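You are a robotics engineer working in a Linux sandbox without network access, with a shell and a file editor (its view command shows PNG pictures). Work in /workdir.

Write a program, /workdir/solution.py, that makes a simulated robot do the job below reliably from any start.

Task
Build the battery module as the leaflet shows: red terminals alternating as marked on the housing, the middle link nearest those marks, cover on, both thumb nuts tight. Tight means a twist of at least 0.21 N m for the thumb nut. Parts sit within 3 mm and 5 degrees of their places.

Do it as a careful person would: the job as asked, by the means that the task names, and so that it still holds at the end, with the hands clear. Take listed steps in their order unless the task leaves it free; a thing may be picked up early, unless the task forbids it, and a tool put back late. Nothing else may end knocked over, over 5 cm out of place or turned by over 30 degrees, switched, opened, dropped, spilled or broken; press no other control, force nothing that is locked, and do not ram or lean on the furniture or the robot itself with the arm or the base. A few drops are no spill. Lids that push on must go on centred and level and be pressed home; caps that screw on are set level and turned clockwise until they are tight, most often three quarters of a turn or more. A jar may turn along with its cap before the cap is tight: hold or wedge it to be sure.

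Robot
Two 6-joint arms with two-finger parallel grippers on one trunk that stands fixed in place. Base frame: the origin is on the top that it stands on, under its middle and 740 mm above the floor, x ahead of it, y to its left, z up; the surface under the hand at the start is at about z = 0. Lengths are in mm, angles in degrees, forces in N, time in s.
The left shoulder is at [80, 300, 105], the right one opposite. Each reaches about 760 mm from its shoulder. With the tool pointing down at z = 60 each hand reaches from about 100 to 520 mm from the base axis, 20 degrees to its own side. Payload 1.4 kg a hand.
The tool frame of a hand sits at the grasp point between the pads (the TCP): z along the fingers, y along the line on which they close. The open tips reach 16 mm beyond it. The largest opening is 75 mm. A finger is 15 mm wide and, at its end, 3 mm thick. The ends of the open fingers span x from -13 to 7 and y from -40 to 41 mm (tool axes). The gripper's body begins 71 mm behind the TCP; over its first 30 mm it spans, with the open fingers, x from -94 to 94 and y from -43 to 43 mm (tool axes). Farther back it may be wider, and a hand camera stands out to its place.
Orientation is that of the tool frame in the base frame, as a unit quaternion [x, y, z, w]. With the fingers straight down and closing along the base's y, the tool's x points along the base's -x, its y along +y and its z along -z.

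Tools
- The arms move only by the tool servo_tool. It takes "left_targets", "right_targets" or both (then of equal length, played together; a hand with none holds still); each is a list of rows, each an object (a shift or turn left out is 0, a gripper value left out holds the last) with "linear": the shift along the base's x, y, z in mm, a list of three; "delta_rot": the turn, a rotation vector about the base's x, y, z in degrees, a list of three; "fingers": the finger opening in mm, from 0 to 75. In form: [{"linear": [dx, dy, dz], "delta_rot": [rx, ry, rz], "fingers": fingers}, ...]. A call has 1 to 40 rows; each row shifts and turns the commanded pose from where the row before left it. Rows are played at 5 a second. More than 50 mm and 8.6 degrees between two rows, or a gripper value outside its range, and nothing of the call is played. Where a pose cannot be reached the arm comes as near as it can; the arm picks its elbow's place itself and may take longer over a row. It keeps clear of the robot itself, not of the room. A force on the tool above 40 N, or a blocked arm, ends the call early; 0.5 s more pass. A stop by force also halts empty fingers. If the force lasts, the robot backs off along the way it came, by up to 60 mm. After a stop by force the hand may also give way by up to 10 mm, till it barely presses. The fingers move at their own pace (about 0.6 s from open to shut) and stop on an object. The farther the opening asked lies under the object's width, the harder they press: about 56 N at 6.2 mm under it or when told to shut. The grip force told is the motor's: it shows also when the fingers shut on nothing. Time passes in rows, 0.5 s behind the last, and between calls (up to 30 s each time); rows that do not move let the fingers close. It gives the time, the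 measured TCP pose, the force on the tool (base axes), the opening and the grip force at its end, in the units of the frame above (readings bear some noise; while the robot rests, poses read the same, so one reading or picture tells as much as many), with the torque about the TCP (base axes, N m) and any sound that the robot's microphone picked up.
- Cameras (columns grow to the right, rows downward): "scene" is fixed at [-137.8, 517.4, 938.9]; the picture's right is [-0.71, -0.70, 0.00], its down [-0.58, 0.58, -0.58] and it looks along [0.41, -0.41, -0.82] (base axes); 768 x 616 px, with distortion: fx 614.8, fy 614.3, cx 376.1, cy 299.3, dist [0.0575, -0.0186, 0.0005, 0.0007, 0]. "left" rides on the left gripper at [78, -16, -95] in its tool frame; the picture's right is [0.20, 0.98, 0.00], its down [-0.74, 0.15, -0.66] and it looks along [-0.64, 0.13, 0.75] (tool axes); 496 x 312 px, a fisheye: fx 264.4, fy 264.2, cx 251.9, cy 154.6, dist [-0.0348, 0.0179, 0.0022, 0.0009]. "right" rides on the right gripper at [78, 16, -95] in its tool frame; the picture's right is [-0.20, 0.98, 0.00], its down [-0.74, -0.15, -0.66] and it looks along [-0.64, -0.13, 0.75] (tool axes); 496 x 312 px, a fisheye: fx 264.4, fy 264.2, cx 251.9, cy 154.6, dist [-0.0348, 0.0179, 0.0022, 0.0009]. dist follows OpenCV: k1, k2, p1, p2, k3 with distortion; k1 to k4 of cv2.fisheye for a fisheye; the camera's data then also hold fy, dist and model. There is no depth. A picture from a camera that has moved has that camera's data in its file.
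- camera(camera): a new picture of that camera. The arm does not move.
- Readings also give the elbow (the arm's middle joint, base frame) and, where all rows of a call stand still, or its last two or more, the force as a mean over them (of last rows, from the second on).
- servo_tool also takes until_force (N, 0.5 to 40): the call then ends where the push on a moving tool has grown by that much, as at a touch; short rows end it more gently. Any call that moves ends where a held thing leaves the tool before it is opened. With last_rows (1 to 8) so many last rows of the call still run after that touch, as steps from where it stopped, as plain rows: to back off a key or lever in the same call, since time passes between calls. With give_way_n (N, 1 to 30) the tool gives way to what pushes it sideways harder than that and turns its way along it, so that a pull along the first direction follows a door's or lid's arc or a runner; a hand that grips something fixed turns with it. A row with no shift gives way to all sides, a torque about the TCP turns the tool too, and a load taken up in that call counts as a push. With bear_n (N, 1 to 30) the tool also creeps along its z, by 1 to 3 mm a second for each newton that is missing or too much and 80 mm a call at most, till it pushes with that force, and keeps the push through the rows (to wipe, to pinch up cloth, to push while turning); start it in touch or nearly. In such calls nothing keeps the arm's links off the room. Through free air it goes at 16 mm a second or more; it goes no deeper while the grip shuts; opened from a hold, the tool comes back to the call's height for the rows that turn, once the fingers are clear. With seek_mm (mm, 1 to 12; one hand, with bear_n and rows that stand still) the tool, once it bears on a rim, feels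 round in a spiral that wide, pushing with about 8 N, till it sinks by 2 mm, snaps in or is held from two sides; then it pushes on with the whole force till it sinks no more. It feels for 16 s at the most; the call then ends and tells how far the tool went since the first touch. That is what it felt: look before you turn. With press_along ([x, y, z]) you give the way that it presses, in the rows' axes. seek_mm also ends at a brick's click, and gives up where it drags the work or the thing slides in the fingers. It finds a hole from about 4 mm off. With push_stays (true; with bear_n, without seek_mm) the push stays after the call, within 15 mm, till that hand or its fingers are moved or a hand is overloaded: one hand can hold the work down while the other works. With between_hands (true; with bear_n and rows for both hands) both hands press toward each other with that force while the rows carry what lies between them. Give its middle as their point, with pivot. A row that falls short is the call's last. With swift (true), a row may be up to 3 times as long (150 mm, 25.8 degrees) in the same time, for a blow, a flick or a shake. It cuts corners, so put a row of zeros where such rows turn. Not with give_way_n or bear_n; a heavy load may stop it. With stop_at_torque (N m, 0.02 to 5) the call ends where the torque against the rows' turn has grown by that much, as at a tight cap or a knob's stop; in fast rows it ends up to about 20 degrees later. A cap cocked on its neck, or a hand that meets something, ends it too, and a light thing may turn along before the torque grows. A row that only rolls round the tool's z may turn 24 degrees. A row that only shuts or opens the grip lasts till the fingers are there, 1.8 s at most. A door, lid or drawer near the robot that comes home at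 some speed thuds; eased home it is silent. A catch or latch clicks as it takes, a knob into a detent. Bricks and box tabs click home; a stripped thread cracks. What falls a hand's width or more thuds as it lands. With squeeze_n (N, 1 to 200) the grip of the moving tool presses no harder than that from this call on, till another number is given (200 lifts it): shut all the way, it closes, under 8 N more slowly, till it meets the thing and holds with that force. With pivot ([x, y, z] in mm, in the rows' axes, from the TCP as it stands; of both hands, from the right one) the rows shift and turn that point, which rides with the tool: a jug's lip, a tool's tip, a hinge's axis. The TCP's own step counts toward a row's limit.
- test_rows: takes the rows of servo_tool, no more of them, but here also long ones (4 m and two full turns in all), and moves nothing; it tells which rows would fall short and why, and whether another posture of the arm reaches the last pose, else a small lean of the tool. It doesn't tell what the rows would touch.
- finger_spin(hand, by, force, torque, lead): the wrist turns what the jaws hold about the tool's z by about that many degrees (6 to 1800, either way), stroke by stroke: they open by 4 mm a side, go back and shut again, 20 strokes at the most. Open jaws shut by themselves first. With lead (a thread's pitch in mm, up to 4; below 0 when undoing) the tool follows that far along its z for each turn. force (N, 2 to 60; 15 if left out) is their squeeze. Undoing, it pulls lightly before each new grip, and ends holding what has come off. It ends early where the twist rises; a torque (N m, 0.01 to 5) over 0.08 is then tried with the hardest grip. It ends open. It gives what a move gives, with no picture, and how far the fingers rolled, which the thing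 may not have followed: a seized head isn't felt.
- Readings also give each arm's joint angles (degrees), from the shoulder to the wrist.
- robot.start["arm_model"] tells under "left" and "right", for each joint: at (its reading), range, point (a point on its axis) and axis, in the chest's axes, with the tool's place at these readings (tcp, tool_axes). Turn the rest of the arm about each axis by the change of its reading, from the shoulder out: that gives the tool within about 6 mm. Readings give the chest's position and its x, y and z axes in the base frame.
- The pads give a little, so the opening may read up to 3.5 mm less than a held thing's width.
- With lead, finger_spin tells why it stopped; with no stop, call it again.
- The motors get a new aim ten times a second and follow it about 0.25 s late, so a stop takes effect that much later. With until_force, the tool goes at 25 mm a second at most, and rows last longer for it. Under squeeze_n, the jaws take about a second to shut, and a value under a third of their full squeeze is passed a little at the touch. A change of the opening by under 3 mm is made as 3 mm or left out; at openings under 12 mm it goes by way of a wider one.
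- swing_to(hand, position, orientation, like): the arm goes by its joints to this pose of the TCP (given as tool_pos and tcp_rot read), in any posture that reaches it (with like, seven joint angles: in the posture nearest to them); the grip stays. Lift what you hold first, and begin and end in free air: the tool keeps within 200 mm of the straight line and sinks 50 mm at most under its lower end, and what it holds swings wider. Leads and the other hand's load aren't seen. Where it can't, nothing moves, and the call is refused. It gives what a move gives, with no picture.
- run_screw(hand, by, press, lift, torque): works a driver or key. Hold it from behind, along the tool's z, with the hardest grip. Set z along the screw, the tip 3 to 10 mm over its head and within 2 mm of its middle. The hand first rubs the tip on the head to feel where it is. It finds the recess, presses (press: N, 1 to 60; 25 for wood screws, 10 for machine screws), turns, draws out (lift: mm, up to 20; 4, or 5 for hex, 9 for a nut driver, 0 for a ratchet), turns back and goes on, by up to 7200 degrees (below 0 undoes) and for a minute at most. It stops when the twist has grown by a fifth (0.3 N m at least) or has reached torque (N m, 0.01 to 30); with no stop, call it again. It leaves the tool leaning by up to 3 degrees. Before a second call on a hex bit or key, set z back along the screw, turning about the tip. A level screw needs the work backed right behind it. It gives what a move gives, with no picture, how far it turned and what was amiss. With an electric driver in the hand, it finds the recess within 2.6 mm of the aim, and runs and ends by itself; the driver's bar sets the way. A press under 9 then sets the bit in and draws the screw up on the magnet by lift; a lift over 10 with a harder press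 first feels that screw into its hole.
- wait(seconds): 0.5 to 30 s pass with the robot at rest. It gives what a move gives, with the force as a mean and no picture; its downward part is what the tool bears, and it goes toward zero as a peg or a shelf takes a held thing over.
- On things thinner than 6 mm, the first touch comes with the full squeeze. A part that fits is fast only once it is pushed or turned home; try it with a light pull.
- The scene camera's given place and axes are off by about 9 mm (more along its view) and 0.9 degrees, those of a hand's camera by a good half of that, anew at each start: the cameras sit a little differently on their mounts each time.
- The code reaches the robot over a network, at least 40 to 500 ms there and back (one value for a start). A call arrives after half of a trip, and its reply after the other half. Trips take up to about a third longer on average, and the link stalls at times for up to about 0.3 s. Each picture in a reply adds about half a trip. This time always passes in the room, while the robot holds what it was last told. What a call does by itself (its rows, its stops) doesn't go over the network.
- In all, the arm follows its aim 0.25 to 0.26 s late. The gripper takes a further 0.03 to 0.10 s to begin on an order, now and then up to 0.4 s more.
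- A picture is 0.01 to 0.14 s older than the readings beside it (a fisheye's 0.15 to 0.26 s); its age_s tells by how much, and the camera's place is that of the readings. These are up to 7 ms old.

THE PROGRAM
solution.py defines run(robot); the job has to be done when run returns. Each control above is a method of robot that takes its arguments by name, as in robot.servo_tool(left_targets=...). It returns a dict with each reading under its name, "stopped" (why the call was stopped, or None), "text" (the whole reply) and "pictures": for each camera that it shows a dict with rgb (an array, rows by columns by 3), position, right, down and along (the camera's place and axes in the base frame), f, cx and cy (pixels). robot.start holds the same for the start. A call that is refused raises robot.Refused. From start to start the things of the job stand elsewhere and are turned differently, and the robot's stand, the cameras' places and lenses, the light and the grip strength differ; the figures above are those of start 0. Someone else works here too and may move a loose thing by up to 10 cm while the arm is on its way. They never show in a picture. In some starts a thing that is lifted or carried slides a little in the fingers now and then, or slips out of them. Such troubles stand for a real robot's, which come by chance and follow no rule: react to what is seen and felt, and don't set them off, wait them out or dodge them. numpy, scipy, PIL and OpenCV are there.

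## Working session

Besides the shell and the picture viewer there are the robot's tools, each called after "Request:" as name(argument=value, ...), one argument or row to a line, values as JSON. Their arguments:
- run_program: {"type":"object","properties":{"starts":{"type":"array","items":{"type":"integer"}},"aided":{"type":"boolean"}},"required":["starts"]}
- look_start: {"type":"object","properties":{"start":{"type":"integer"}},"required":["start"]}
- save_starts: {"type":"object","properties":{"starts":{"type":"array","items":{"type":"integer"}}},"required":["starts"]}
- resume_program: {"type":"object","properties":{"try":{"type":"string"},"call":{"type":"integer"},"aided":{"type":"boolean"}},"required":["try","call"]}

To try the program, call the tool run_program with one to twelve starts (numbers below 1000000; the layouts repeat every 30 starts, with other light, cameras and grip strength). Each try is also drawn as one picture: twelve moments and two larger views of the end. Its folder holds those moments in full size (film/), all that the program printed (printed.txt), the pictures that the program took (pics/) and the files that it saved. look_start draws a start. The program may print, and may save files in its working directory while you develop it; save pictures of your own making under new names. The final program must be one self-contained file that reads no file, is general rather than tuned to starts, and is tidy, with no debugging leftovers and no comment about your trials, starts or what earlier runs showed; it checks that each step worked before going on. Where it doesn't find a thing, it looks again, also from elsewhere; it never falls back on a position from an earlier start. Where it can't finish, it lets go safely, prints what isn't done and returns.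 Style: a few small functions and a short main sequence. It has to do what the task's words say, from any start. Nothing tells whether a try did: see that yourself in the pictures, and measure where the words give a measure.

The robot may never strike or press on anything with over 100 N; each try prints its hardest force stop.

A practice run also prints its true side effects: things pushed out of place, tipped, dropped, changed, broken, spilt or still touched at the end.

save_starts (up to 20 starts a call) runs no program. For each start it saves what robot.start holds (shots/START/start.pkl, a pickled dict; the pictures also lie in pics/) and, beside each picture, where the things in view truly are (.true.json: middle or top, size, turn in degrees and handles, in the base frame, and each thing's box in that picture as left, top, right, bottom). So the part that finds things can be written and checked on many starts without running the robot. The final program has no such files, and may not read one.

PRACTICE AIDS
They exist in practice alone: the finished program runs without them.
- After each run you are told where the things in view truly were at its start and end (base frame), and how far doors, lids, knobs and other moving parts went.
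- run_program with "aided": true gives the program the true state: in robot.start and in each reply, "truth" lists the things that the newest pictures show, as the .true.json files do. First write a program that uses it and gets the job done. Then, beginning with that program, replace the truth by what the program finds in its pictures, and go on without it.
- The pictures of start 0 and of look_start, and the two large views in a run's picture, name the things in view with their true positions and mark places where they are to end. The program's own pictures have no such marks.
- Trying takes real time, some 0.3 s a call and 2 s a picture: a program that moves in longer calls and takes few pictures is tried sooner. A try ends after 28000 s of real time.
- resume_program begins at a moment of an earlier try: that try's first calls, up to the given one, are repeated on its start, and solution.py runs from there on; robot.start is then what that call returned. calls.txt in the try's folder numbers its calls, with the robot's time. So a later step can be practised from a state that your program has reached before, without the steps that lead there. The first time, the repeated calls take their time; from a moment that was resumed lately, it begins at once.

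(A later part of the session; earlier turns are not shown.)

```bash
cd /workdir; cat src/f_plan.py src/g_find.py
```

```text
# ---------------------------------------------------------------- planning

RANDOM = np.random.default_rng(0)
PINCH = shift(-3, 0, 7)
# Height of the pinch, headings, width, opening for the approach, and how far over its seat it is let go.
GRASPS = {
    'separator': [(72, (90, 270), 4, 24, 0)],
    'cell': [(89, (90, 270), 26, 48, 17), (89, (90, 270), 26, 48, 0), (85, (0, 180), 56, 75, 0)],
    'link': [(14, (0, 180), 17, 36, 0), (15, (90, 270), 17, 36, 0)],
    'cover': [(19, (0, 180), 12, 40, 0), (19, (90, 270), 60, 75, 0)],
    'nut': [(15, range(0, 360, 15), 27.5, 50, 0)]}
# The turn after which a part looks the same.
PERIOD = {'separator': 180, 'cell': 360, 'link': 180, 'cover': 180, 'nut': 15}
# The heights over its seat at which a part is lined up, and the height below which it has entered.
STAGES = {'separator': [47], 'cell': [106, 47], 'link': [18], 'cover': [24], 'nut': [19]}
ENTERED = {'separator': 32, 'cell': 32, 'link': 5, 'cover': 9, 'nut': 9.3}
SPARE = 8
# A nut's turn per stroke, its pitch, and the torque in N m that it is given.
STROKE, THREAD, TIGHT = 100, 1, .4
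# Scores are negative; a move that scores less than FAIR is better made by way of a spot on the bench.
FAIR = -14
Hold = namedtuple('Hold', 'key pose width opening drop back skew cost')
Move = namedtuple('Move', 'score arm part take leave goal')


def gap(points, things, far=40):
    """The distance from each point to the nearest of the things, less their margins, up to far."""
    gaps, low, high = np.full(len(points), float(far)), points.min(0), points.max(0)
    for thing in things:
        model, reach = thing.model, far + thing.margin
        middle = carry(thing.pose, model.middle)
        if norm(middle - np.clip(middle, low, high)) < model.radius + reach:
            local = carry(inv(thing.pose), points)
            x, y, z = (abs(local - model.middle) < model.high - model.middle + reach).T
            near = np.flatnonzero(x & y & z)
            if len(near):
                gaps[near] = np.minimum(gaps[near], model.distance(local[near]) - thing.margin)
    return gaps


def clearance(arm, path, things, opening, load=None):
    """For each posture: the room left round the arm and its load, and the hand's height over the bench."""
    pieces = arm.pieces(path, opening) + ([(load.model, arm.tool(path) @ arm.grip)] if load else [])
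    skins = [carry(pose, model.skin) for model, pose in pieces[1:]]
    points, hand = np.concatenate(skins, 1), np.concatenate(skins[4:], 1)
    margins = np.concatenate([np.full(len(model.skin), model.margin) for model, _ in pieces[1:]])
    # Near its own shoulder the arm's place is well known.
    margins = margins * np.clip(norm(points - arm.base[:3, 3], axis=2) / 150 - .2, 0, 1)
    gaps = np.minimum(gap(points.reshape(-1, 3), things).reshape(len(path), -1), points[..., 2] + 2)
    # The wrist must not pass over the shoulder, where the arm would have to flip.
    room = np.minimum((gaps - margins).min(1), (inv(pieces[0][1]) @ pieces[4][1])[:, 0, 3] - 40)
    for model, pose in pieces[:2]:
        local = carry(inv(pose), hand[:, ::3]).reshape(-1, 3)
        room = np.minimum(room, model.distance(local).reshape(len(path), -1).min(1) - model.margin)
    return room, hand[..., 2].min(1)


def route(arm, goal, things):
    """A path to these joint angles that stays high and clear of the things."""
    def judge(vias):
        path = arm.sweep(*vias, goal)
        fine = np.vstack([path, (path[1:] + path[:-1]) / 2])
        room, height = clearance(arm, fine, things, arm.opening, arm.load)
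        ways = np.minimum(*(abs(fine - end).max(1) for end in (arm.angles, goal)))
        least = min(room[0], room[len(path) - 1])
        shortfall = np.maximum(np.minimum(least + 1.5 * ways, 22) - room, 0)
        low = np.maximum(np.minimum(height[[0, len(path) - 1]].min() + 5 * ways, 130) - height, 0)
        return len(path) + (shortfall ** 2).sum() / 10 + low.sum() / 30, room.min() > min(least - 2, 8), path

    ends, middles = np.array([arm.angles, goal]), np.linspace(arm.angles, goal, 5)[[1, 3]]
    raised = [arm.solve(step) for step in (shift(z=80) @ arm.tool(ends), arm.tool(ends) @ shift(z=-70))]
    raised = [np.clip(np.where(np.isnan(each), middles, each), LIMITS[0] + 2, LIMITS[1] - 2) for each in raised]
    folded = ends * (1, 0, 0, 0, 0, 1) + (0, -30, 112, 82, 0, 0)
    guesses = [np.array([first[0], second[1]]) for first, second in itertools.product([middles, folded, *raised], repeat=2)]
    (cost, safe, path), vias = min(((judge(vias), vias) for vias in guesses), key=lambda pair: pair[0][0])
    for count in range(200):
        if safe and (cost < len(path) + 2 or count > 24):
            return path
        change = RANDOM.normal((0, -.5, -.3, 0, 0, 0), 1, (2, 6)) * (8, 12, 12, 8, 6, 10) * RANDOM.uniform(.3, 1.5)
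        trial = np.clip(vias + change[RANDOM.integers(2, size=2)], LIMITS[0] + 4, LIMITS[1] - 4)
        result = judge(trial)
        if result[0] < cost:
            vias, (cost, safe, path) = trial, result
    raise Barred(f'the {arm.side} arm finds no free way')


@functools.cache
def holds(kind, cramped):
    """All ways to pinch a part. Holds with the same key differ only by the part's symmetry.

    Cramped holds are begun from closer by, or askew, so that the closing fingers turn the part.
    """
    return [Hold((height, heading % PERIOD[kind], tilt), shift(z=height) @ aim(heading, tilt) @ inv(PINCH), width,
                 min(opening + abs(skew) * width / 32, 75), drop, back, skew,
                 ((tilt - 15) / 18) ** 2 + drop / 14 + (60 - back) / 20 + abs(skew) / 6)
            for height, headings, width, opening, drop in GRASPS[kind] if not (cramped and drop)
            for back in ((60, 30) if cramped else (60,))
            for skew in (range(-36, 37, 12) if cramped and 10 < width < 27 else (0,))
            for heading in headings for tilt in range(-38, 80, 4)]


def grasp(hold, pose):
    """The tool's pose for a hold on a part at this pose."""
    pinch = shift(*(pose @ hold.pose @ PINCH)[:3, 3])
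    return shift(z=hold.drop) @ pinch @ turn(2, hold.skew) @ inv(pinch) @ pose @ hold.pose


def stops(hold, pose, rise, turns=()):
    """The tool poses for taking or leaving a part: drawn back, nearly there, there, lifted and turned."""
    tool = grasp(hold, pose)
    turned = [shift(z=above) @ pose @ turn(2, angle) @ hold.pose for angle in turns for above in (0, rise)]
    return np.array([tool @ shift(z=-hold.back), tool @ shift(z=-20), tool, shift(z=rise) @ tool, *turned])


def lift(kind, hold):
    """How far a part is lifted before it is carried off."""
    return 40 if kind == 'separator' else min(STAGES[kind][0], hold.back / 2)


def options(arms, kind, pose, things, seated=False, cramped=False, keys=None):
    """For each arm and key, the best hold on a part at this pose, with its score."""
    found, turns = {}, (-STROKE / 2, -STROKE) if seated and kind == 'nut' else ()
    usable = [hold for hold in holds(kind, cramped) if seated or not hold.drop]
    poses = np.array([stops(hold, pose, STAGES[kind][0] + SPARE if seated else lift(kind, hold), turns) for hold in usable])
    for arm in arms:
        for hold, path in zip(usable, arm.solve(poses)):
            free, best = slack(path).min(), found.get((arm, hold.key), (-np.inf,))[0]
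            if free > 1.5 and -hold.cost - 12 / free > best and (keys is None or (arm, hold.key) in keys):
                opening = hold.width + 6 if seated else hold.opening
                room = clearance(arm, path, things + arm.other.body()[:1], opening)[0].min()
                score = -hold.cost - 12 / free - 8 / (max(room, -1) + 1.5)
                if room > -1 and score > best:
                    found[arm, hold.key] = score, hold
    return found


def in_module(pose):
    return pose[2, 3] > FLOOR - 1


def top_score(found):
    return max((score for score, _ in found.values()), default=FAIR)


def ways_to_take(arms, part, things):
    others = [thing for thing in things if thing is not part]
    found = options(arms, part.kind, part.pose, others)
    return found if top_score(found) > -4 else options(arms, part.kind, part.pose, others, cramped=True)


def best_move(part, takes, goal, leaves):
    """The best move of the part to the goal, given the options at both ends; its score tells if there is none."""
    moves = [Move(-np.inf, None, part, None, None, goal)]
    for arm, key in takes.keys() & leaves.keys():
        (first, take), (second, leave) = takes[arm, key], leaves[arm, key]
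        if abs(take.skew) < 20 or not in_module(goal):
            moves.append(Move(first + second, arm, part, take, leave._replace(pose=take.pose), goal @ leave.pose @ inv(take.pose)))
    return max(moves, key=score_of)


def score_of(move):
    return move.score


def free_spots(bench, kind, things):
    """Random poses on the bench, well away from everything, where a part can be set down."""
    for _ in range(1500):
        pose = shift(*RANDOM.uniform((120, -520), (460, 520))) @ turn(2, RANDOM.uniform(0, 360))
        points = carry(pose, MODELS[kind].skin)
        x, y, _ = carry(inv(bench.housing.pose), points).T
        bases = [arm.body()[0] for arm in bench.arms]
        if abs(x).max() < 550 and y.min() > -340 and gap(points, things, 60).min() > 45 and gap(points, bases, 120).min() > 110:
            yield pose


def open_seats(bench, kind):
    seats = [bench.housing.pose @ seat for seat in SEATS[kind]]
    return [seat for seat in seats if all(apart(seat, thing.seat)[0] > 1 for thing in bench.module())]


def future(bench, kind):
    """The things as they will be once all parts of this kind are in the module."""
    kinds = list(SEATS)[:list(SEATS).index(kind) + 1]
    return ([thing for thing in bench.things if thing.kind not in kinds]
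            + [Thing(each, bench.housing.pose @ seat) for each in kinds for seat in SEATS[each]])


def relay(bench, part, takes, seats):
    """A move of the part to a spot on the bench, if possible to one from which it can get to one of the seats."""
    things, best = future(bench, part.kind), best_move(part, {}, None, {})
    leaves = [options(bench.arms, part.kind, seat, [each for each in things if apart(each.pose, seat)[0] > 1], seated=True)
              for seat in seats]
    things = list({*things, *bench.things} - {part})
    for count, spot in enumerate(free_spots(bench, part.kind, things) if takes and part.kind != 'separator' else ()):
        there = options(bench.arms, part.kind, spot, things, keys=set(takes).union(*leaves))
        first = best_move(part, takes, spot, there)
        onward = max(best_move(part, there, seat, leave).score for seat, leave in zip(seats, leaves))
        best = max(best, first._replace(score=min(first.score, max(onward, FAIR - 4)) - 4), key=score_of)
        if best.score > FAIR + 3 - count / 10:
            break
    return best


def put_aside(bench, move):
    """A move that stands the part, held as in this move, on some free spot of the bench."""
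    part, key = move.part, (move.arm, move.take.key)
    for spot in free_spots(bench, part.kind, future(bench, part.kind) + bench.besides(part)):
        there = options(bench.arms, part.kind, spot, bench.besides(part), keys={key})
        aside = best_move(part, {key: (0, move.take)}, spot, there)
        if aside.arm:
            return aside
    raise Trouble(f'there is no room to put the {part.kind} down')


def rescue(bench, part):
    """A move for a part that the growing module would cut off, or None."""
    then = top_score(ways_to_take(bench.arms, part, future(bench, part.kind)))
    takes = ways_to_take(bench.arms, part, bench.things) if then < -5 else {}
    if top_score(takes) > then + 2:
        move = relay(bench, part, takes, open_seats(bench, part.kind))
        return move if move.arm else None
    return None


def next_move(bench, kind, seats):
    """The next move of a loose part toward a seat. Parts that will get harder to take go first."""
    parts, things = bench.loose(kind), future(bench, kind)
    for arm in bench.arms:
        arm.anchor()
    takes = {part: ways_to_take(bench.arms, part, bench.things) for part in parts}
    leaves = [options(bench.arms, kind, seat, bench.besides(*parts), seated=True) for seat in seats]
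    table = [[best_move(part, takes[part], seat, leave) for seat, leave in zip(seats, leaves)] for part in parts]
    plans = [[row[k] for row, k in zip(table, order)] for order in itertools.permutations(range(len(seats)))]
    plan = max(plans, key=lambda moves: sum(max(move.score, FAIR - 8) for move in moves))
    urgency = {part: top_score(takes[part]) - top_score(ways_to_take(bench.arms, part, things)) for part in parts}
    plan.sort(key=lambda move: -urgency[move.part] - max(move.score, FAIR - 8) / 4)
    for move in plan:
        if move.score < FAIR:
            move = max(move, relay(bench, move.part, takes[move.part], [move.goal]), key=score_of)
        if move.arm:
            return move
    raise Trouble(f'no {kind} can be brought to its place')


# ---------------------------------------------------------------- finding things

GRID = np.stack(np.meshgrid(np.arange(-150, 850, 6.), np.arange(-800, 800, 6.)), -1)
# Doubts are standard deviations of a step in the thing's own frame.
STANDING = np.array([12, 12, 0, 0, 0, 12])
ROUGH_CAMERA = np.array([12, 12, 12, 3, 3, 3])
CAMERA_DOUBT = np.array([2, 2, 2, .4, .4, .4])
# The colour and height by which things are spotted, and the turns to try.
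SIGNS = {'holder': (TAN, 70, range(0, 360, 10)), 'cell': (BLUE, 45, range(0, 360, 15)),
         'cover': (YELLOW, 5, range(0, 360, 5)), 'link': (ORANGE, 11, range(0, 180, 15)), 'nut': (BRASS, 12, [0])}
MARKS = {'housing': [(100 * i, 57 * j, 0) for i in BOTH for j in BOTH] + [(128 * i, 0, 0) for i in BOTH],
         'cover': [(82 * i, 0, 0) for i in BOTH]}


def grid_at(height):
    return np.dstack([GRID, np.full(GRID.shape[:2], height)])


def vote(views, colour, height, scene):
    """For each spot of the grid: the share of views with that colour there, and how many see it."""
    total = count = 0
    for view in views:
        pixels, free = view.sees(grid_at(height), scene)
        total, count = total + free * sample(view.maps[colour], pixels), count + free
    return total / (count + .5), count


def peaks(votes, blur, marks):
    """The spots, best first, round which the blurred votes show these marks at some turn."""
    votes, match = np.log(cv2.GaussianBlur(votes, (0, 0), blur / 6) + .02), -np.inf
    for offsets in np.round(carry(turn(2, np.arange(0, 180, 4)), marks) / 6).astype(int):
        match = np.maximum(match, np.mean([np.roll(votes, -offset[:2], (1, 0)) for offset in offsets], axis=0))
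    tops = (match == cv2.dilate(match, np.ones((7, 7)))) & (match > np.log(.045))
    return GRID[tops][np.argsort(-match[tops])]


def best_views(views, thing, scene, count=3):
    """The views that show most of the thing's outline."""
    sizes = [len(Outline(view, thing, scene + [thing]).points) for view in views]
    return [views[k] for k in np.argsort(sizes)[::-1][:count] if sizes[k] > 8]


def agreement(results, item):
    """The share of outline points that agree, over the pairs of a fit with this view or thing."""
    good, count = np.sum([result for pair, result in results.items() if item in pair], axis=0)
    return good / (count + 8)


def refine(views, thing, scene, doubt=STANDING, reaches=(6, 4, 3, 2)):
    """Fits a thing to views that may each be a little off; returns its agreement."""
    views = [copy.copy(view) for view in views]
    doubts = {thing: doubt, **dict.fromkeys(views, CAMERA_DOUBT)}
    return agreement(fit(views, [thing], scene + [thing], doubts, reaches), thing)


def spot(kind, model, views, scene, count, area):
    """Up to that many new things of a kind that the views show within an area of the grid."""
    colour, height, turns = SIGNS[kind]
    votes, found = vote(views, colour, height, scene)[0] * area, []
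    for place in peaks(votes, 16 if kind == 'holder' else 5, MARKS.get(kind, [(0, 0, 0)]))[:2 * count + 4]:
        thing, known = Thing(kind, shift(*place), model), scene + [other for _, other in found]
        chosen = best_views(views, thing, known)
        if chosen and gap(shift(*place, height)[None, :3, 3], known)[0] > 8:
            scan(chosen, thing, known, 48 if kind == 'holder' else 18, turns, 17 if kind == 'holder' else 11)
            quality = refine(chosen, thing, known)
            note('spot', kind, thing.pose, quality, len(chosen))
            if quality > .37:
                found.append((quality, thing))
    things = []
    for _, thing in sorted(found, key=lambda pair: -pair[0]):
        if gap(carry(thing.pose, model.middle), scene + things)[0] > 4:
            things.append(thing)
    return things[:count]


def spot_housing(views):
    """The housing, known by its amber clamps, or None."""
    for place in peaks(vote(views, AMBER, 14, [])[0], 12, MARKS['housing'])[:3]:
        for view in map(copy.copy, best_views(views, Thing('housing', shift(*place) @ turn(2, -90)), [], 4)):
            housing = Thing('housing', shift(*place))
            scan([view], housing, [], 50, range(-180, 1, 10), 13)
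            scan([view], housing, [], 12, range(-6, 7, 3), 7)
            results = fit([view], [housing], [housing], {view: ROUGH_CAMERA}, (12, 10, 8, 6, 4, 3, 2))
            note('housing', housing.pose, agreement(results, view))
            if agreement(results, view) > .5:
                return housing
    return None


def spot_wall(views, housing):
    """The wall behind the bench: it stands where the green mat ends."""
    green, count = vote(views, TABLE, 0, [housing])
    behind = carry(inv(housing.pose), grid_at(0))[..., 1]
    mat = cv2.erode(((green > .5) & (count > 1)).astype(np.uint8), np.ones((3, 3))) > 0
    return Thing('wall', housing.pose @ shift(y=np.percentile(behind[mat], 99.8) + 6))


def spot_leaflet(views, housing):
    leaflet = Thing('leaflet', housing.pose @ shift(y=240))
    chosen = best_views(views, leaflet, [housing], 5)
    scan(chosen, leaflet, [housing], 130, range(-12, 13, 3), 33)
    quality = refine(chosen, leaflet, [housing])
    note('leaflet', leaflet.pose, quality)
    return leaflet if quality > .3 else None


def calibrate_mount(arm, views):
    """Finds where the camera sits on the hand from the outline of the fingers."""
    steps = []
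    for view in map(copy.copy, views):
        fingers = [Thing('finger', shift(y=sign * view.postures[arm][1] / 2), FINGERS[sign]) for sign in BOTH]
        view.pose, view.blockers = arm.mount, []
        results = fit([view], fingers, fingers, {view: np.array([5, 5, 5, .4, .4, .4])}, (24, 24, 16, 12, 8, 6, 4, 3, 2))
        steps.append((agreement(results, view), to_step(inv(arm.mount) @ view.pose)))
    best = max(quality for quality, _ in steps)
    if best < .5:
        raise Trouble(f'the {arm.side} camera does not show its fingers')
    arm.mount = arm.mount @ to_pose(np.median([step for quality, step in steps if quality > best - .1], axis=0))
```

```bash
cd /workdir; cat src/h_bench.py
```

```text
# ---------------------------------------------------------------- the bench

class Bench:
    """The robot's arms and cameras, and what is known of the things in front of them."""

    def __init__(self, robot):
        self.robot, self.arms = robot, [Arm(robot, 'left'), Arm(robot, 'right')]
        self.arms[0].other, self.arms[1].other = self.arms[::-1]
        self.overview = View(robot.start['pictures']['scene']).pose
        self.housing, self.things, self.area, self.faults = None, [], None, []
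        self.lost = [Thing('holder', shift())] + [Thing('separator', slot) for slot in SLOTS]
        self.lost += [Thing(kind, shift()) for kind, seats in SEATS.items() for _ in seats if kind != 'separator']

    def loose(self, kind):
        return [thing for thing in self.things if thing.kind == kind and thing.seat is None]

    def module(self):
        return [thing for thing in self.things if thing.seat is not None]

    def besides(self, *things):
        return [thing for thing in self.things if thing not in things]

    def group(self, thing):
        """The things that move with this one: the holder and its separators go together."""
        things = self.things + self.lost
        holder = next(each for each in things if each.kind == 'holder')
        rack = [holder] + [each for each in things if each.kind == 'separator'
                           and min(apart(holder.pose @ slot, each.pose)[0] for slot in SLOTS) < 6]
        return rack if thing in rack else [thing]

    def lose(self, thing):
        group = self.group(thing)
        self.things, self.lost = self.besides(*group), self.lost + group

    def stage(self, view):
        """Sets a view's pose, and what of the robot it shows, from the arms' postures."""
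        view.pose = view.arm.tool(view.postures[view.arm][0]) @ view.arm.mount if view.arm else self.overview
        view.blockers = [(model, inv(view.pose) @ pose) for arm, posture in view.postures.items()
                         for model, pose in arm.pieces(*posture) if (arm, model) != (view.arm, CAMERA)]
        return view

    def look(self, arm=None):
        """A new view from this arm's camera, or from the scene camera."""
        name = arm.side if arm else 'scene'
        view = View(self.robot.camera(camera=name)['pictures'][name], arm)
        view.postures = {each: (each.angles, each.opening) for each in self.arms}
        if arm:
            arm.places.append((arm.tool() @ arm.mount)[:3, 3])
        return self.stage(view)

    def travel(self, arm, goal):
        arm.anchor()
        if slack(goal) < 0:
            raise Trouble('a place is out of reach')
        arm.follow(route(arm, goal, self.besides(arm.load) + arm.other.body()))

    def face(self, arm, points, distance, plan=None):
        """Brings the arm's camera to a new place where it sees the points well, from about that far.

        With a plan (postures that the other arm will take) it keeps out of their way, looks across
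        the other camera's line of sight in the last of them, and may stay where it is.
        """
        def worth(local):
            ratio = norm(local, axis=-1) / distance
            return (sample(window, view.project(local)) > .9) * (local[..., 2] > 0) * ratio ** 2 / (.5 + ratio ** 4)

        view = copy.copy(arm.lens)
        view.arm, view.postures = arm, {arm: (arm.angles, arm.opening)}
        window = self.stage(view).depths([]) > 150
        window = cv2.erode(window.astype(np.float32), np.ones((5, 5)), borderValue=0)
        window = cv2.resize(window, None, fx=6, fy=6)
        postures, others = np.vstack([arm.angles, lookouts()]), [arm.other.angles, *(plan or [])]
        cameras = arm.tool(postures) @ arm.mount
        scores = np.concatenate([worth(carry(inv(part), points)).sum(1) for part in np.array_split(cameras, 16)])
        liking = 1 - abs(postures - arm.angles).max(1) / 900
        for place in [] if plan else arm.places[-8:]:
            liking *= np.clip(norm(cameras[:, :3, 3] - place, axis=1) / 90, .1, 1)
        if plan:
            eyes = np.vstack([cameras[:, :3, 3], (arm.other.tool(plan[-1]) @ arm.other.mount)[:3, 3]])
            rays = unit(eyes - points.mean(0))
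            liking *= 1.2 - (rays[:-1] @ rays[-1]) ** 2
        liking[0] *= 1.2
        things = self.things + [piece for angles in others for piece in arm.other.body(angles)]
        rooms, found = {}, []
        for k in [0, *np.argsort(-scores * liking)[:600], *range(1, 400)]:
            if sum(room > 22 for room in rooms.values()) < 24:
                rooms[k] = clearance(arm, postures[k][None], things, arm.opening)[0][0]
        enough = np.clip(max(rooms.values()) - 4, 0, 22)
        for k in [k for k in rooms if rooms[k] > enough][:24]:
            view.postures = {arm: (postures[k], arm.opening), arm.other: (others[-1], 30)}
            local = carry(inv(self.stage(view).pose), points)
            free = view.cast(unit(local), self.things)[0] > norm(local, axis=1) - 25
            found.append(((worth(local) * free).sum() * liking[k], k))
        for _, k in sorted(found, reverse=True)[:4]:
            with contextlib.suppress(Trouble):
                return self.travel(arm, postures[k]) if k else None
        raise Trouble(f'the {arm.side} arm finds no place to look from')


@functools.cache
def lookouts():
    """Many postures that hold a camera high over the bench, looking down."""
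    postures = RANDOM.uniform((-105, -65, 30, 20, -50, -100), (105, 55, 130, 83, 50, 100), (60000, 6))
    tool = chain(postures)[-1]
    x, y, z = tool[:, :3, 3].T
    return postures[(z > 70) & (z < 300) & (np.hypot(x, y) > 170) & (tool[:, 2, :3] @ (-.64, 0, .75) < -.4)]


def sightings(bench, views, rough=False):
    """The views that show the housing well, each with the camera's pose that this tells."""
    found = []
    for view in views:
        if len(Outline(view, bench.housing, bench.things).points) > 100:
            moved = copy.copy(view)
            if rough:
                swivel(moved, bench.housing, bench.things)
            results = fit([moved], [bench.housing], bench.things, {moved: ROUGH_CAMERA}, (10, 8, 6, 4, 3, 2))
            note('register', view.arm and view.arm.side, agreement(results, moved), inv(view.pose) @ moved.pose)
            if agreement(results, moved) > .45:
                found.append((view, moved.pose))
    return found


def register(bench, views, rough=False):
    """Calibrates the arms and the scene camera on the housing in these views."""
    for view, pose in sightings(bench, views, rough):
        if view.arm:
            view.arm.sightings.append((view.postures[view.arm][0], pose, bench.housing.pose))
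            view.arm.calibrate()
        else:
            bench.overview = pose


def first_views(bench, bearings):
    """Views from close over the arms' own bases, where nothing can be in the way."""
    views = []
    for arm in bench.arms:
        for bearing, heading in bearings:
            place = shift(*arm.base[:2, 3]) @ turn(2, bearing * arm.sign) @ shift(195, 0, 200)
            raised = [arm.angles - (0, 15, 0, 0, 0, 0)] if arm.tool()[2, 3] < 160 else []
            arm.follow(arm.sweep(*raised, arm.solve(place @ aim(heading * arm.sign, 15))))
            views.append(bench.look(arm))
    return views + [bench.look()]


def survey(bench):
    """Finds the housing and the furniture and calibrates the arms; returns the views taken."""
    views = first_views(bench, [(0, 0), (-60, 0), (-25, 0)])
    for arm in bench.arms:
        calibrate_mount(arm, [view for view in views if view.arm is arm])
    bench.housing = spot_housing([bench.stage(view) for view in views])
    if not bench.housing:
        views += first_views(bench, [(-45, 25), (-10, -25)])
        bench.housing = spot_housing(views)
    if not bench.housing:
        raise Trouble('the housing is not in sight')
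    bench.things = [bench.housing]
    steps = [to_step(view.pose @ inv(pose) @ bench.housing.pose) for view, pose in sightings(bench, views, True)]
    bench.housing.pose = to_pose(np.mean(steps, axis=0) * (1, 1, 0, 0, 0, 1))
    bench.housing.seat = bench.housing.pose
    register(bench, views, rough=True)
    leaflet = spot_leaflet([bench.stage(view) for view in views], bench.housing)
    if not leaflet:
        raise Trouble('the leaflet is not in sight')
    wall = spot_wall(views, bench.housing)
    middle = sum(arm.frames(arm.angles)[0][:2, 3] for arm in bench.arms) / 2
    bench.things += [leaflet, wall, Thing('mast', shift(*middle - (60, 0)))]
    x, y, _ = np.moveaxis(carry(inv(bench.housing.pose), grid_at(0)), -1, 0)
    reach = np.min([norm(GRID - arm.base[:2, 3], axis=2) for arm in bench.arms], axis=0)
    free = gap(grid_at(2).reshape(-1, 3), bench.things).reshape(reach.shape) > 0
    bench.area = (abs(x) < 640) & (y > -430) & (reach > 60) & (reach < 760) & free
    for arm, side in itertools.product(bench.arms, (-130, 130, 0)):
        points = carry(bench.housing.pose, bench.housing.model.skin[::40])
        around = carry(bench.housing.pose @ shift(side, -.4 * abs(side)), bench.housing.model.skin[::40] * (1, 2, 0))
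        bench.face(arm, np.vstack([points, around]), 330 if side else 250)
        views.append(bench.look(arm))
        register(bench, views[-1:], rough=len(arm.sightings) < 3)
    return [bench.stage(view) for view in views]


def recognise(bench, views, area):
    """Takes those of the lost things that the views show within an area back among the known ones."""
    for kind in SIGNS:
        groups = [bench.group(thing) for thing in bench.lost if thing.kind == kind]
        found = spot(kind, joined(groups[0]).model, views, bench.things, len(groups), area) if groups else []
        for group, thing in zip(groups, found):
            move_together(group, thing.pose)
            bench.things, bench.lost = bench.things + group, [each for each in bench.lost if each not in group]


def explore(bench, arm, views, area):
    """A view of what the views show least of an area, and of spots that have a lost thing's colour."""
    points, seen, hints = grid_at(20)[::3, ::3][area[::3, ::3]], 0, 0
    for view in views:
        seen += view.sees(points[None], bench.things)[1][0] / (1 + (norm(points - view.pose[:3, 3], axis=1) / 550) ** 4)
    for kind in {thing.kind for thing in bench.lost} & set(SIGNS) if views else ():
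        hints += cv2.blur(vote(views, *SIGNS[kind][:2], bench.things)[0], (3, 3))[::3, ::3][area[::3, ::3]] ** 2
    weights = np.exp(-1.5 * seen) + 100 * hints + np.zeros(len(points))
    chosen = RANDOM.choice(len(points), 400, p=weights / weights.sum())
    bench.face(arm, points[chosen], 330)
    return bench.look(arm)


def search(bench, views=()):
    """Looks from one place after another till no thing is lost; without views, first where it last was."""
    area = bench.area
    if bench.lost and not views:
        area = area & np.any([norm(GRID - thing.pose[:2, 3], axis=2) < 150 for thing in bench.lost], axis=0)
    for attempt in range(12):
        if views:
            recognise(bench, views, area)
        if not bench.lost:
            return
        area = area if attempt < 4 and area.any() else bench.area
        for arm in bench.arms:
            if attempt > 1 or norm(GRID[area].mean(0) - arm.base[:2, 3]) < 620:
                with contextlib.suppress(Trouble):
                    views = [*views[-18:], explore(bench, arm, views, area)]
    raise Trouble('not in sight: ' + ', '.join(thing.kind for thing in bench.lost))
```

```bash
cd /workdir; cat src/i_work.py src/j_main.py; cat dev/ev.py; cat dev/spy.py dev/off.py dev/build.py dev/x4.py
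```

```text
# ---------------------------------------------------------------- handling parts

# How freely each part sits in the module, and in the holder.
PLAY = {'housing': np.zeros(6), 'separator': np.array([.5, 1, 0, .7, 1.5, .7]), 'cell': np.array([.7, .9, 0, .3, .3, 1]),
        'link': np.array([1, 1, 0, 0, 0, 2]), 'cover': np.array([1.2, 1.2, 0, 0, 0, .6]), 'nut': np.array([.3, .3, 1, 0, 0, 0])}


def park(bench, arm):
    """Takes a hand away from the module."""
    with contextlib.suppress(Trouble):
        bench.travel(arm, arm.solve(shift(*arm.base[:2, 3]) @ turn(2, 25 * arm.sign) @ shift(215, 0, 220) @ aim(0, 25)))


def approach(bench, arm, tool):
    """Takes the working hand to this pose; if its way is barred, the other arm first goes aside."""
    arm.anchor()
    try:
        bench.travel(arm, arm.solve(tool))
    except Barred:
        park(bench, arm.other)
        bench.travel(arm, arm.solve(tool))


def locate(bench, arm, part, reach, twist):
    """Looks at a loose part from close by and anchors the hand to it."""
    checkpoint(bench, 'loc')
    view, group = bench.look(arm), bench.group(part)
    body, others = joined(group), bench.besides(*group)
    twist *= part.kind != 'nut'
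    scan([view], body, others, reach, np.unique(np.linspace(-twist, twist, 5)), reach + 1)
    results = fit([view], [body], others + [body], {view: CAMERA_DOUBT, body: np.array([reach, reach, 0, 0, 0, twist])})
    note('locate', part.kind, agreement(results, body), results[view, body][1], inv(group[0].pose) @ body.pose, inv(arm.tool() @ arm.mount) @ view.pose)
    show('loc', [view], [body], others + [body])
    if agreement(results, body) < .3:
        bench.lose(part)
        raise Trouble(f'the {part.kind} is no longer where it was')
    move_together(group, body.pose)
    arm.anchor(view)


def pick(bench, arm, part, hold):
    """Takes a loose part and lifts it clear."""
    arm.set_fingers(hold.opening)
    approach(bench, arm, grasp(hold, part.pose) @ shift(z=-hold.back))
    for reach, twist, back, within in (16, 11, 24, 3), (8, 2, 7, 1.5):
        locate(bench, arm, part, reach, twist)
        arm.settle(grasp(hold, part.pose) @ shift(z=-back), within)
    arm.follow(arm.line(grasp(hold, part.pose), 4), shake=8, touching=True)
    arm.set_fingers(0)
    note('gripped', arm.opening, arm.reply[arm.side + '_grasp_force'], inv(grasp(hold, part.pose)) @ arm.tool())
    if not max(hold.width - 3.8, 1.5) < arm.opening < hold.width + 3:
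        raise Trouble(f'the {part.kind} is not between the fingers')
    arm.load, arm.grip = part, inv(hold.pose)
    arm.follow(arm.line(shift(z=lift(part.kind, hold)) @ arm.tool(), 8))
    arm.anchor()


def measure(bench, arm, part, doubt):
    """Fits a part, held or just let go, and the module to the views from both hands; returns its agreement."""
    checkpoint(bench, 'mea')
    views = [bench.look(arm), bench.look(arm.other)]
    others = bench.besides(part)
    module = [thing for thing in bench.module() if thing is not part]
    for thing in module:
        thing.pose = thing.seat
    doubts = {part: doubt, **{thing: PLAY[thing.kind] for thing in module}, **dict.fromkeys(views, CAMERA_DOUBT)}
    fit(views, module, others + [part], doubts, (10, 8, 5, 3))
    for view in views:
        view.arm.anchor(view)
    start = arm.tool() @ arm.grip if arm.load else part.pose
    for reach in 8, 20:
        if arm.load:
            part.pose = start
            scan(views, part, others, reach, np.linspace(-reach, reach, 9), 17, arm.tool() @ PINCH @ turn(0, 90))
        else:
            part.pose = shift(z=reach - 4) @ start
            scan(views, part, others, (0, reach), [0], 2 * reach + 1, start @ turn(0, 90))
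        mid = part.pose
        results = fit(views, module + [part], others + [part], doubts, (6, 4, 3, 2, 2))
        note('measure', part.kind, agreement(results, part), [tuple(np.round(results[v, t]).astype(int).tolist()) for v in views for t in (part, module[0])], inv(start) @ mid, inv(start) @ part.pose, *[inv(v.arm.tool() @ v.arm.mount) @ v.pose for v in views])
        if agreement(results, part) > .4:
            break
    show('mea', views, module + [part], others + [part])
    for view in views:
        view.arm.anchor(view)
    return agreement(results, part)


def line_up(bench, arm, goal):
    """Brings the held part near the goal and corrects till the cameras show it there; False if they miss it."""
    closing = abs(inv(arm.grip)[:3, 1])
    for attempt in range(4):
        arm.settle(goal @ inv(arm.grip), 1 if attempt else 2.5)
        if measure(bench, arm, arm.load, np.r_[3 - closing, 1 + 2 * closing]) < .3:
            return False
        arm.grip = inv(arm.tool()) @ arm.load.pose
        miss = to_step(inv(goal) @ arm.load.pose)
        note('miss', miss)
        if norm(miss[:2]) < 3 and norm(miss[3:]) < 2:
            break
    return True


def hover(bench, arm, goal):
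    if not line_up(bench, arm, goal):
        raise Trouble(f'the {arm.load.kind} does not show in the hand')


def lower(arm, place, height):
    """Takes the held part toward that height over a place; returns the height at which it stays."""
    arm.follow(arm.line(shift(z=height) @ place @ inv(arm.grip), 4), shake=8, touching=True)
    note('lowered', height, inv(place) @ arm.load.pose, arm.force)
    return arm.load.pose[2, 3] - place[2, 3]


def over_terminals(bench, seat):
    """A link's seat, moved to where the cells under it were last seen within their pockets."""
    ends = []
    for end in carry(seat, [(-PITCH / 2, 0, 0), (PITCH / 2, 0, 0)]):
        cell = min((thing for thing in bench.module() if thing.kind == 'cell'), key=lambda cell: norm(cell.seat[:3, 3] - end))
        ends.append(carry(cell.pose @ inv(cell.seat), end)[0])
    x, y, _ = ends[1] - ends[0]
    return shift(*np.mean(ends, axis=0)) @ turn(2, np.degrees(np.arctan2(y, x)))


def feel(bench, arm, seat):
    """Taps the held part down at spots along a widening spiral; yields those at which it enters its seat.

    The spiral is drawn out along the line of sight, where the part's place is least sure.
    """
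    part, height = arm.load, STAGES[arm.load.kind][-1]
    for tap in range(24):
        if tap % 4 == 0:
            hover(bench, arm, shift(z=height) @ seat)
            middle = over_terminals(bench, seat) if part.kind == 'link' else seat
        x, y, _ = carry(turn(2, 137.5 * tap), (np.sqrt(tap % 16), 0, 0))[0]
        aside = carry(turn(2, yaw(arm.tool() @ turn(2, 90)) + 90), (1.3 * x, .65 * y, 0))[0]
        spot = shift(*aside) @ middle
        arm.settle(shift(z=height - 3) @ spot @ inv(arm.grip), 1 if tap else .7)
        note('tap', tap, inv(seat) @ arm.load.pose, inv(seat) @ middle)
        if lower(arm, spot, height - 20) < ENTERED[part.kind]:
            yield spot
    raise Trouble(f'the {part.kind} does not go into its place')


def stroke(arm, place, first, last, touching=True, **options):
    """Turns the hand from one clockwise angle to another about the axis of a nut at this place."""
    angles = np.linspace(first, last, int(abs(last - first) / 7.2) + 2)
    arm.follow(arm.solve(place @ turn(2, -angles) @ inv(arm.grip)), touching=touching, **options)


def start_thread(bench, arm, seat):
    """Sets the held nut on its stud and turns it till it resists a pull; returns its place."""
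    for spot in feel(bench, arm, seat):
        height = arm.load.pose[2, 3] - spot[2, 3]
        stroke(arm, shift(z=height - 3) @ spot, 0, STROKE)
        if lower(arm, spot @ turn(2, -STROKE), height + 11) < height + 5:
            lower(arm, spot @ turn(2, -STROKE), height)
            return shift(z=height) @ spot


def run_down(arm, place, friction):
    """One stroke with a light grip; returns the twist that it took, or None if the nut resists."""
    arm.set_fingers(0, 20)
    for first, last in itertools.pairwise(np.linspace(0, STROKE, 4)):
        try:
            stroke(arm, place, first, last, stop_at_torque=.13)
        except Trouble as e:
            note('stop', e)
            return None
        note('part', inv(place) @ arm.load.pose, arm.twist, arm.opening)
        if arm.twist > friction + .14 or apart(place, arm.load.pose)[0] > 7:
            return None
    return arm.twist


def turn_home(arm, place, friction):
    """One stroke with a hard grip, in small steps; returns the torque if the nut has become tight."""
    arm.set_fingers(0)
    torques = [0]
    for angle in range(0, STROKE - 2, 3):
        stroke(arm, place, angle, angle + 3)
        torques.append(arm.twist - friction)
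        note('step', angle, inv(place) @ arm.load.pose, arm.twist, arm.opening)
        if torques[-1] > TIGHT and torques[-2] > TIGHT / 2:
            return torques[-1]
    return None


def tighten(arm, hold, start):
    """Runs the nut down, stroke by stroke, and turns it tight; returns whether it got tight."""
    twists = [.1]
    for count in range(1, 45):
        place = shift(z=-min(count * STROKE / 360 * THREAD, 6)) @ start
        with contextlib.suppress(Trouble):
            arm.set_fingers(hold.width + 14)
            stroke(arm, place, -yaw(inv(place) @ arm.load.pose), 0, shake=6, touching=False)
            if apart(place, arm.load.pose)[0] > 3:
                arm.settle(place @ inv(arm.grip), 2)
            note('back', inv(place) @ arm.load.pose)
            if twists[-1] is not None:
                twists.append(run_down(arm, place, np.median(twists)))
                note('stroke', count, inv(place) @ arm.load.pose, arm.twist, arm.opening)
            else:
                twists.pop()
                if torque := turn_home(arm, place, np.median(twists)):
                    print(f'Nut tightened with {torque:.2f} N m')
                    return True
    return False


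def let_go(arm, hold):
    """Opens the hand a little and draws it back."""
    arm.set_fingers(hold.width + 10)
    arm.load = None
    arm.follow(arm.line(arm.tool() @ shift(z=-hold.back), 8))


def is_seated(bench, arm, part, seat):
    """Looks whether a part that was just let go sits in its seat; if the views are poor, also from elsewhere."""
    for attempt in range(3):
        if attempt:
            bench.face(arm.other if attempt == 1 else arm, carry(seat, part.model.skin), 130 + part.model.radius)
        part.pose = seat
        quality = measure(bench, arm, part, np.array([2, 2, 3, 2, 2, 2]))
        note('placed', quality, inv(seat) @ part.pose)
        if quality > .3 and (apart(seat, part.pose) < (3, 4)).all():
            return True
    if quality < .3 and part.kind != 'nut':
        bench.lose(part)
    return False


def insert(bench, arm, hold, seat):
    """Puts the held part into its seat in the module."""
    part, tight = arm.load, True
    approach(bench, arm, shift(z=STAGES[part.kind][0] + SPARE) @ seat @ inv(arm.grip))
    watch(bench, arm, part, hold, seat)
    for above in STAGES[part.kind][:-1]:
        hover(bench, arm, shift(z=above) @ seat)
    if part.kind == 'nut':
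        tight = tighten(arm, hold, start_thread(bench, arm, seat))
        part.seat = seat
    else:
        lower(arm, next(feel(bench, arm, seat)), hold.drop or -3)
    let_go(arm, hold)
    if is_seated(bench, arm, part, seat) and tight:
        part.seat = seat
    elif part.kind == 'nut':
        bench.faults.append('a nut is not tight on the cover')
    else:
        raise Trouble(f'the {part.kind} does not sit in its place')


def set_down(bench, arm, hold, spot):
    """Stands the held part on the bench."""
    part = arm.load
    approach(bench, arm, shift(z=35) @ spot @ inv(arm.grip))
    watch(bench, arm, part, hold, spot)
    line_up(bench, arm, shift(z=22) @ spot)
    lower(arm, spot, -3)
    let_go(arm, hold)
    part.pose = spot


def watch(bench, arm, part, hold, goal, take=None):
    """Sends the other arm to where it sees the part arrive at the goal and is out of the way.

    With the hold to take it, the part is still to be fetched.
    """
    above = STAGES[part.kind][-1]
    plan = list(arm.solve(stops(hold, goal, above)[[0, 2, 3]]))
    if take:
        first = arm.solve(stops(take, part.pose, 0)[[0, 2]])
        plan = [first[1], *np.linspace(first[0], plan[0], 6)[:-1], *plan]
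    own = carry(shift(z=above) @ goal, part.model.skin)
    around = np.vstack([carry(thing.pose, thing.model.skin) for thing in bench.module()])
    around = around[np.argsort(norm(around - own.mean(0), axis=1))[:len(around) // 2]] if in_module(goal) else own
    points = np.vstack([each[RANDOM.choice(len(each), 80)] for each in (own, around)])
    bench.face(arm.other, points, 130 + part.model.radius, plan)


def back_off(bench, arm, hold):
    """Frees a hand after a step that went wrong: it lifts what it still holds, or opens and draws back."""
    with contextlib.suppress(Trouble):
        arm.send([{}])
    if arm.load and not max(hold.width - 6, 1.5) < arm.opening < hold.width + 5:
        bench.lose(arm.load)
        arm.load = None
    with contextlib.suppress(Trouble):
        if not arm.load:
            arm.set_fingers(min(arm.opening + 12, 75))
        for _ in range(6):
            if clearance(arm, arm.angles[None], bench.besides(arm.load), arm.opening, arm.load)[0][0] < 12:
                arm.follow(arm.line(shift(z=20) @ arm.tool() if arm.load else arm.tool() @ shift(z=-20), 8), touching=True)
        arm.follow([arm.angles] * 2, shake=8)


def carry_out(bench, move):
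    """Makes a move. While the part is still in the hand after a mishap, it is offered again or put down."""
    arm, part = move.arm, move.part
    note('MOVE', move.part.kind, move.arm.side, move.take.key, move.take.back, move.take.skew, move.leave.drop, move.score, move.part.pose, move.goal)
    for attempt in range(6):
        try:
            if attempt == 0:
                watch(bench, arm, part, move.leave, move.goal, move.take)
                pick(bench, arm, part, move.take)
            if attempt > (3 if part.kind == 'separator' else 1):
                move = put_aside(bench, move)
            return (insert if in_module(move.goal) else set_down)(bench, arm, move.leave, move.goal)
        except Trouble as trouble:
            print(f'Mishap: {trouble}')
            note('MISHAP', trouble)
            checkpoint(bench, 'mis')
            back_off(bench, arm, move.take)
            if not arm.load:
                return
    raise Trouble(f'the {part.kind} stays in the hand')


def make_way(bench, kind):
    """Shifts parts of later steps that would be hard to take once the parts of this kind are in."""
    for later in list(SEATS)[list(SEATS).index(kind) + 1:]:
        for part in bench.loose(later):
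            if move := rescue(bench, part):
                carry_out(bench, move)
                search(bench)


def assemble(bench, kind):
    """Brings all parts of a kind into their seats."""
    for _ in range(3 * len(SEATS[kind]) + 6):
        carry_out(bench, next_move(bench, kind, open_seats(bench, kind)))
        search(bench)
        checkpoint(bench)
        if not open_seats(bench, kind):
            return
    raise Trouble(f'not every {kind} gets into its place')


def run(robot):
    bench = Bench(robot)
    try:
        search(bench, survey(bench))
        checkpoint(bench)
        for kind in SEATS:
            make_way(bench, kind)
            assemble(bench, kind)
    except (Trouble, robot.Refused) as trouble:
        bench.faults.append(str(trouble))
    for arm in bench.arms:
        park(bench, arm)
    seated = [thing.kind for thing in bench.module()]
    missing = [f'{len(seats) - seated.count(kind)} x {kind} not fitted' for kind, seats in SEATS.items()
               if seated.count(kind) < len(seats)]
    print('Not done: ' + '; '.join(bench.faults + missing) if bench.faults or missing else 'The module is built.')
# replay all in-hand measures and compare with the truth
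from off import *
from off import _L
import glob,re,off
G=globals()
def note(*a): pass
def show(*a): pass
NAME={'separator':'separator','cell':'small cell','link':'link','cover':'cover','nut':'nut'}
MID={'separator':46.9,'cell':54,'link':8.6,'cover':12.6,'nut':8}
def cases(run,limit=4):
    ks=sorted(int(re.findall(r'mea(\d+)',f)[0]) for f in glob.glob('/workdir/runs/%s/mea*.pkl'%run))
    grips=[int(l[1:].split()[0]) for l in open('/workdir/runs/%s/notes.txt'%run) if ' gripped ' in l]
    last=None
    for k in ks:
        g=max(x for x in grips if x<k)
        if g!=last: last=g;n=0;nominal=None
        n+=1
        if n>limit: continue
        b=at(run,'mea%d'%k);arm=[a for a in b.arms if a.load]
        if not arm: continue
        arm=arm[0]
        if nominal is None: nominal=arm.grip;prev=[nominal]
        L=list(_L.values())[0];tr=L[k+1][2].get('truth',[])+L[k+2][2].get('truth',[])
        h=[t for t in L[0][2]['truth'] if 'housing' in t['name']][0]
        H=shift(*h['centre'][:2])@turn(2,h['yaw'])
        if abs((yaw(H)-yaw(b.housing.pose)+180)%360-180)>90: H=H@turn(2,180)
        c=carry(H@inv(b.housing.pose)@arm.load.pose,(0,0,MID[arm.load.kind]))[0]
        tr=[t for t in tr if NAME[arm.load.kind] in t['name'] and norm(t['centre']-c)<25]
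        if tr and c[2]>70: yield k,b,arm,nominal,prev,H,tr[0]
def error(b,arm,H,t):
    p=H@inv(b.housing.pose)@arm.load.pose;kind=arm.load.kind
    e=carry(p,(0,0,MID[kind]))[0]-t['centre'];e=inv(H)[:3,:3]@e
    dy=0 if kind=='nut' else (yaw(p)-t['yaw']+90)%180-90
    return np.r_[e,dy,np.degrees(np.arccos(min(1,p[2,2])))-t['tilt']]
RUNS=['019_start32','019_start42','019_start44','020_start66','020_start68','020_start89']
def report(rows):
    for kind in NAME:
        E=np.array([e for k,e,q in rows if k==kind]);Q=[q for k,e,q in rows if k==kind]
        if len(E): print('%-9s n=%d rms'%(kind,len(E)),np.sqrt((E**2).mean(0)).round(2),'max',abs(E).max(0).round(1),'q %.2f..%.2f'%(min(Q),np.median(Q)),flush=True)
if __name__=='__main__':
    rows=[]
    for run in RUNS:
        for k,b,arm,nominal,prev,H,t in cases(run):
            closing=abs(inv(arm.grip)[:3,1]);q=measure(b,arm,arm.load,np.r_[3-closing,1+2*closing])
            rows.append((arm.load.kind,error(b,arm,H,t),q))
    report(rows)
import pickle,time,os
LOG=[];T0=time.time()
np.set_printoptions(precision=2,suppress=True,linewidth=200)
def _f(x):
    if isinstance(x,np.ndarray) and x.shape==(4,4): return str(np.round(to_step(x),1))
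    if isinstance(x,tuple): return '('+','.join(map(_f,x))+')'
    if isinstance(x,(float,np.floating)): return '%.2f'%x
    return str(x)
def note(*a):
    with open('notes.txt','a') as f: print('[%d c%.0f r%.0f]'%(len(LOG)-1,next((r['clock'] for _,_,r in LOG[::-1] if 'clock' in r),0),time.time()-T0),' '.join(' '.join(map(_f,a)).replace('[ ','[ ').split()).replace('[ ','[').replace('-0. ','0 ').replace('. ',' '),file=f)
class Spy:
    def __init__(s,robot): s.r=robot;s.start=robot.start;s.Refused=robot.Refused;LOG.append(('start',{},robot.start))
    def __getattr__(s,name):
        if name.startswith('__') or name=='first': raise AttributeError(name)
        def call(**kw):
            r=getattr(s.r,name)(**kw);LOG.append((name,kw,r));return r
        return call
def save(): pickle.dump(LOG,open('log.pkl','wb'))
def checkpoint(bench,name='ck'):
    R=bench.robot;bench.robot=None
    for a in bench.arms: a.robot=None
    def pack(t): return dict(kind=t.kind,pose=t.pose,seat=t.seat)
    d=dict(start=getattr(R,'first',LOG[0][2]),things=[pack(t) for t in bench.things],lost=[pack(t) for t in bench.lost],overview=bench.overview,area=bench.area,
      arms=[{k:getattr(a,k) for k in('errors','sightings','places','bias','command','mount','angles','opening','reading','drift','grip')}|{'gain':a.lens.gain,'load':bench.things.index(a.load) if a.load else None} for a in bench.arms])
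    pickle.dump(d,open('%s%d.pkl'%(name,len(LOG)-1),'wb'))
    if name=='ck': note('checkpoint')
    bench.robot=R
    for a in bench.arms: a.robot=R
def restore(path,robot):
    d=pickle.load(open(path,'rb'));start=robot.start
    robot.start=pickle.load(open(os.path.dirname(path)+'/log.pkl','rb'))[0][2] if 'start' not in d else d['start']
    b=Bench(robot);first=robot.start;robot.start=start;robot.first=first
    def un(x): t=Thing(x['kind'],x['pose']);t.seat=x.get('seat');t.old=x.get('placed');return t
    b.things=[un(x) for x in d['things']];b.lost=[un(x) for x in d['lost']];b.overview=d['overview'];b.area=d['area'];b.housing=b.things[0]
    b.housing.seat=b.housing.pose
    for t in b.things:
        if t.old:
            s=min((b.housing.pose@s for s in SEATS[t.kind]),key=lambda s:apart(s,t.pose)[0])
            t.seat=t.pose=s@turn(2,180*(apart(s,t.pose)[1]>90))
    for a,x in zip(b.arms,d['arms']):
        for k,v in x.items():
            if k not in('gain','load'): setattr(a,k,v)
        a.load=None if x['load'] is None else b.things[x['load']]
    return b
def draw(view,things,scene=None,k=2,gamma=.7):
    im=cv2.resize((np.clip(view.image[...,::-1],0,1)**gamma*255).astype(np.uint8),None,fx=k,fy=k,interpolation=cv2.INTER_CUBIC)
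    for th in things:
        o=Outline(view,th,scene or things)
        if not len(o.pixels): continue
        g,w=o.gaps(2)
        for u,t,gg,ww in zip(o.pixels,o.tangents,g,w):
            p=(u+.5)*k-.5
            cv2.line(im,tuple(((p-t*k*.7)*16).astype(int)),tuple(((p+t*k*.7)*16).astype(int)),(255,255,0) if ww>.5 and abs(gg)<1 else (255,0,255),1,cv2.LINE_AA,4)
    return im[::-1,::-1].copy() if view.fisheye else im
def show(name,views,things,scene):
    cv2.imwrite('v%03d_%s.jpg'%(len(LOG)-1,name),np.vstack([draw(v,things,scene) for v in views]),[1,92])
# offline: restore a checkpoint and feed the logged replies from there
import os,sys,pickle
import build;exec(build.lib());exec(open('/workdir/dev/spy.py').read())
from mont import mont
os.makedirs('/tmp/rp',exist_ok=True);os.chdir('/tmp/rp')
def note(*a): print(' '.join(' '.join(map(_f,a)).split()).replace('[ ','[').replace('-0. ','0 ').replace('. ',' '))
def checkpoint(*a): pass
_L={}
def at(run,ck):
    d='/workdir/runs/'+run
    if d not in _L: _L.clear();_L[d]=pickle.load(open(d+'/log.pkl','rb'))
    L=_L[d];k0=int(''.join(c for c in ck if c.isdigit()))
    class Rb:
        start=L[0][2];Refused=KeyError;k=k0
        def __getattr__(s,n):
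            if n=='first' or n.startswith('__'): raise AttributeError
            def call(**kw):
                s.k+=1;assert L[s.k][0]==n,(s.k,n,L[s.k][0]);return L[s.k][2]
            return call
    LOG[:]=L[:k0+1]
    b=restore(d+'/'+ck+'.pkl',Rb())
    for a in b.arms:
        if a.load: a.load.pose=a.tool()@a.grip
    return b
import glob,sys
def lib(): return ''.join(open(f).read() for f in sorted(glob.glob('/workdir/src/*.py')))
if __name__=='__main__':
    s=lib()
    for f in sys.argv[1:]: s+='\n\n'+open(f).read()
    open('/workdir/solution.py','w').write(s)
_run=run
def run(robot):
    try: _run(Spy(robot))
    finally:
        save();print('real',time.time()-T0)
```

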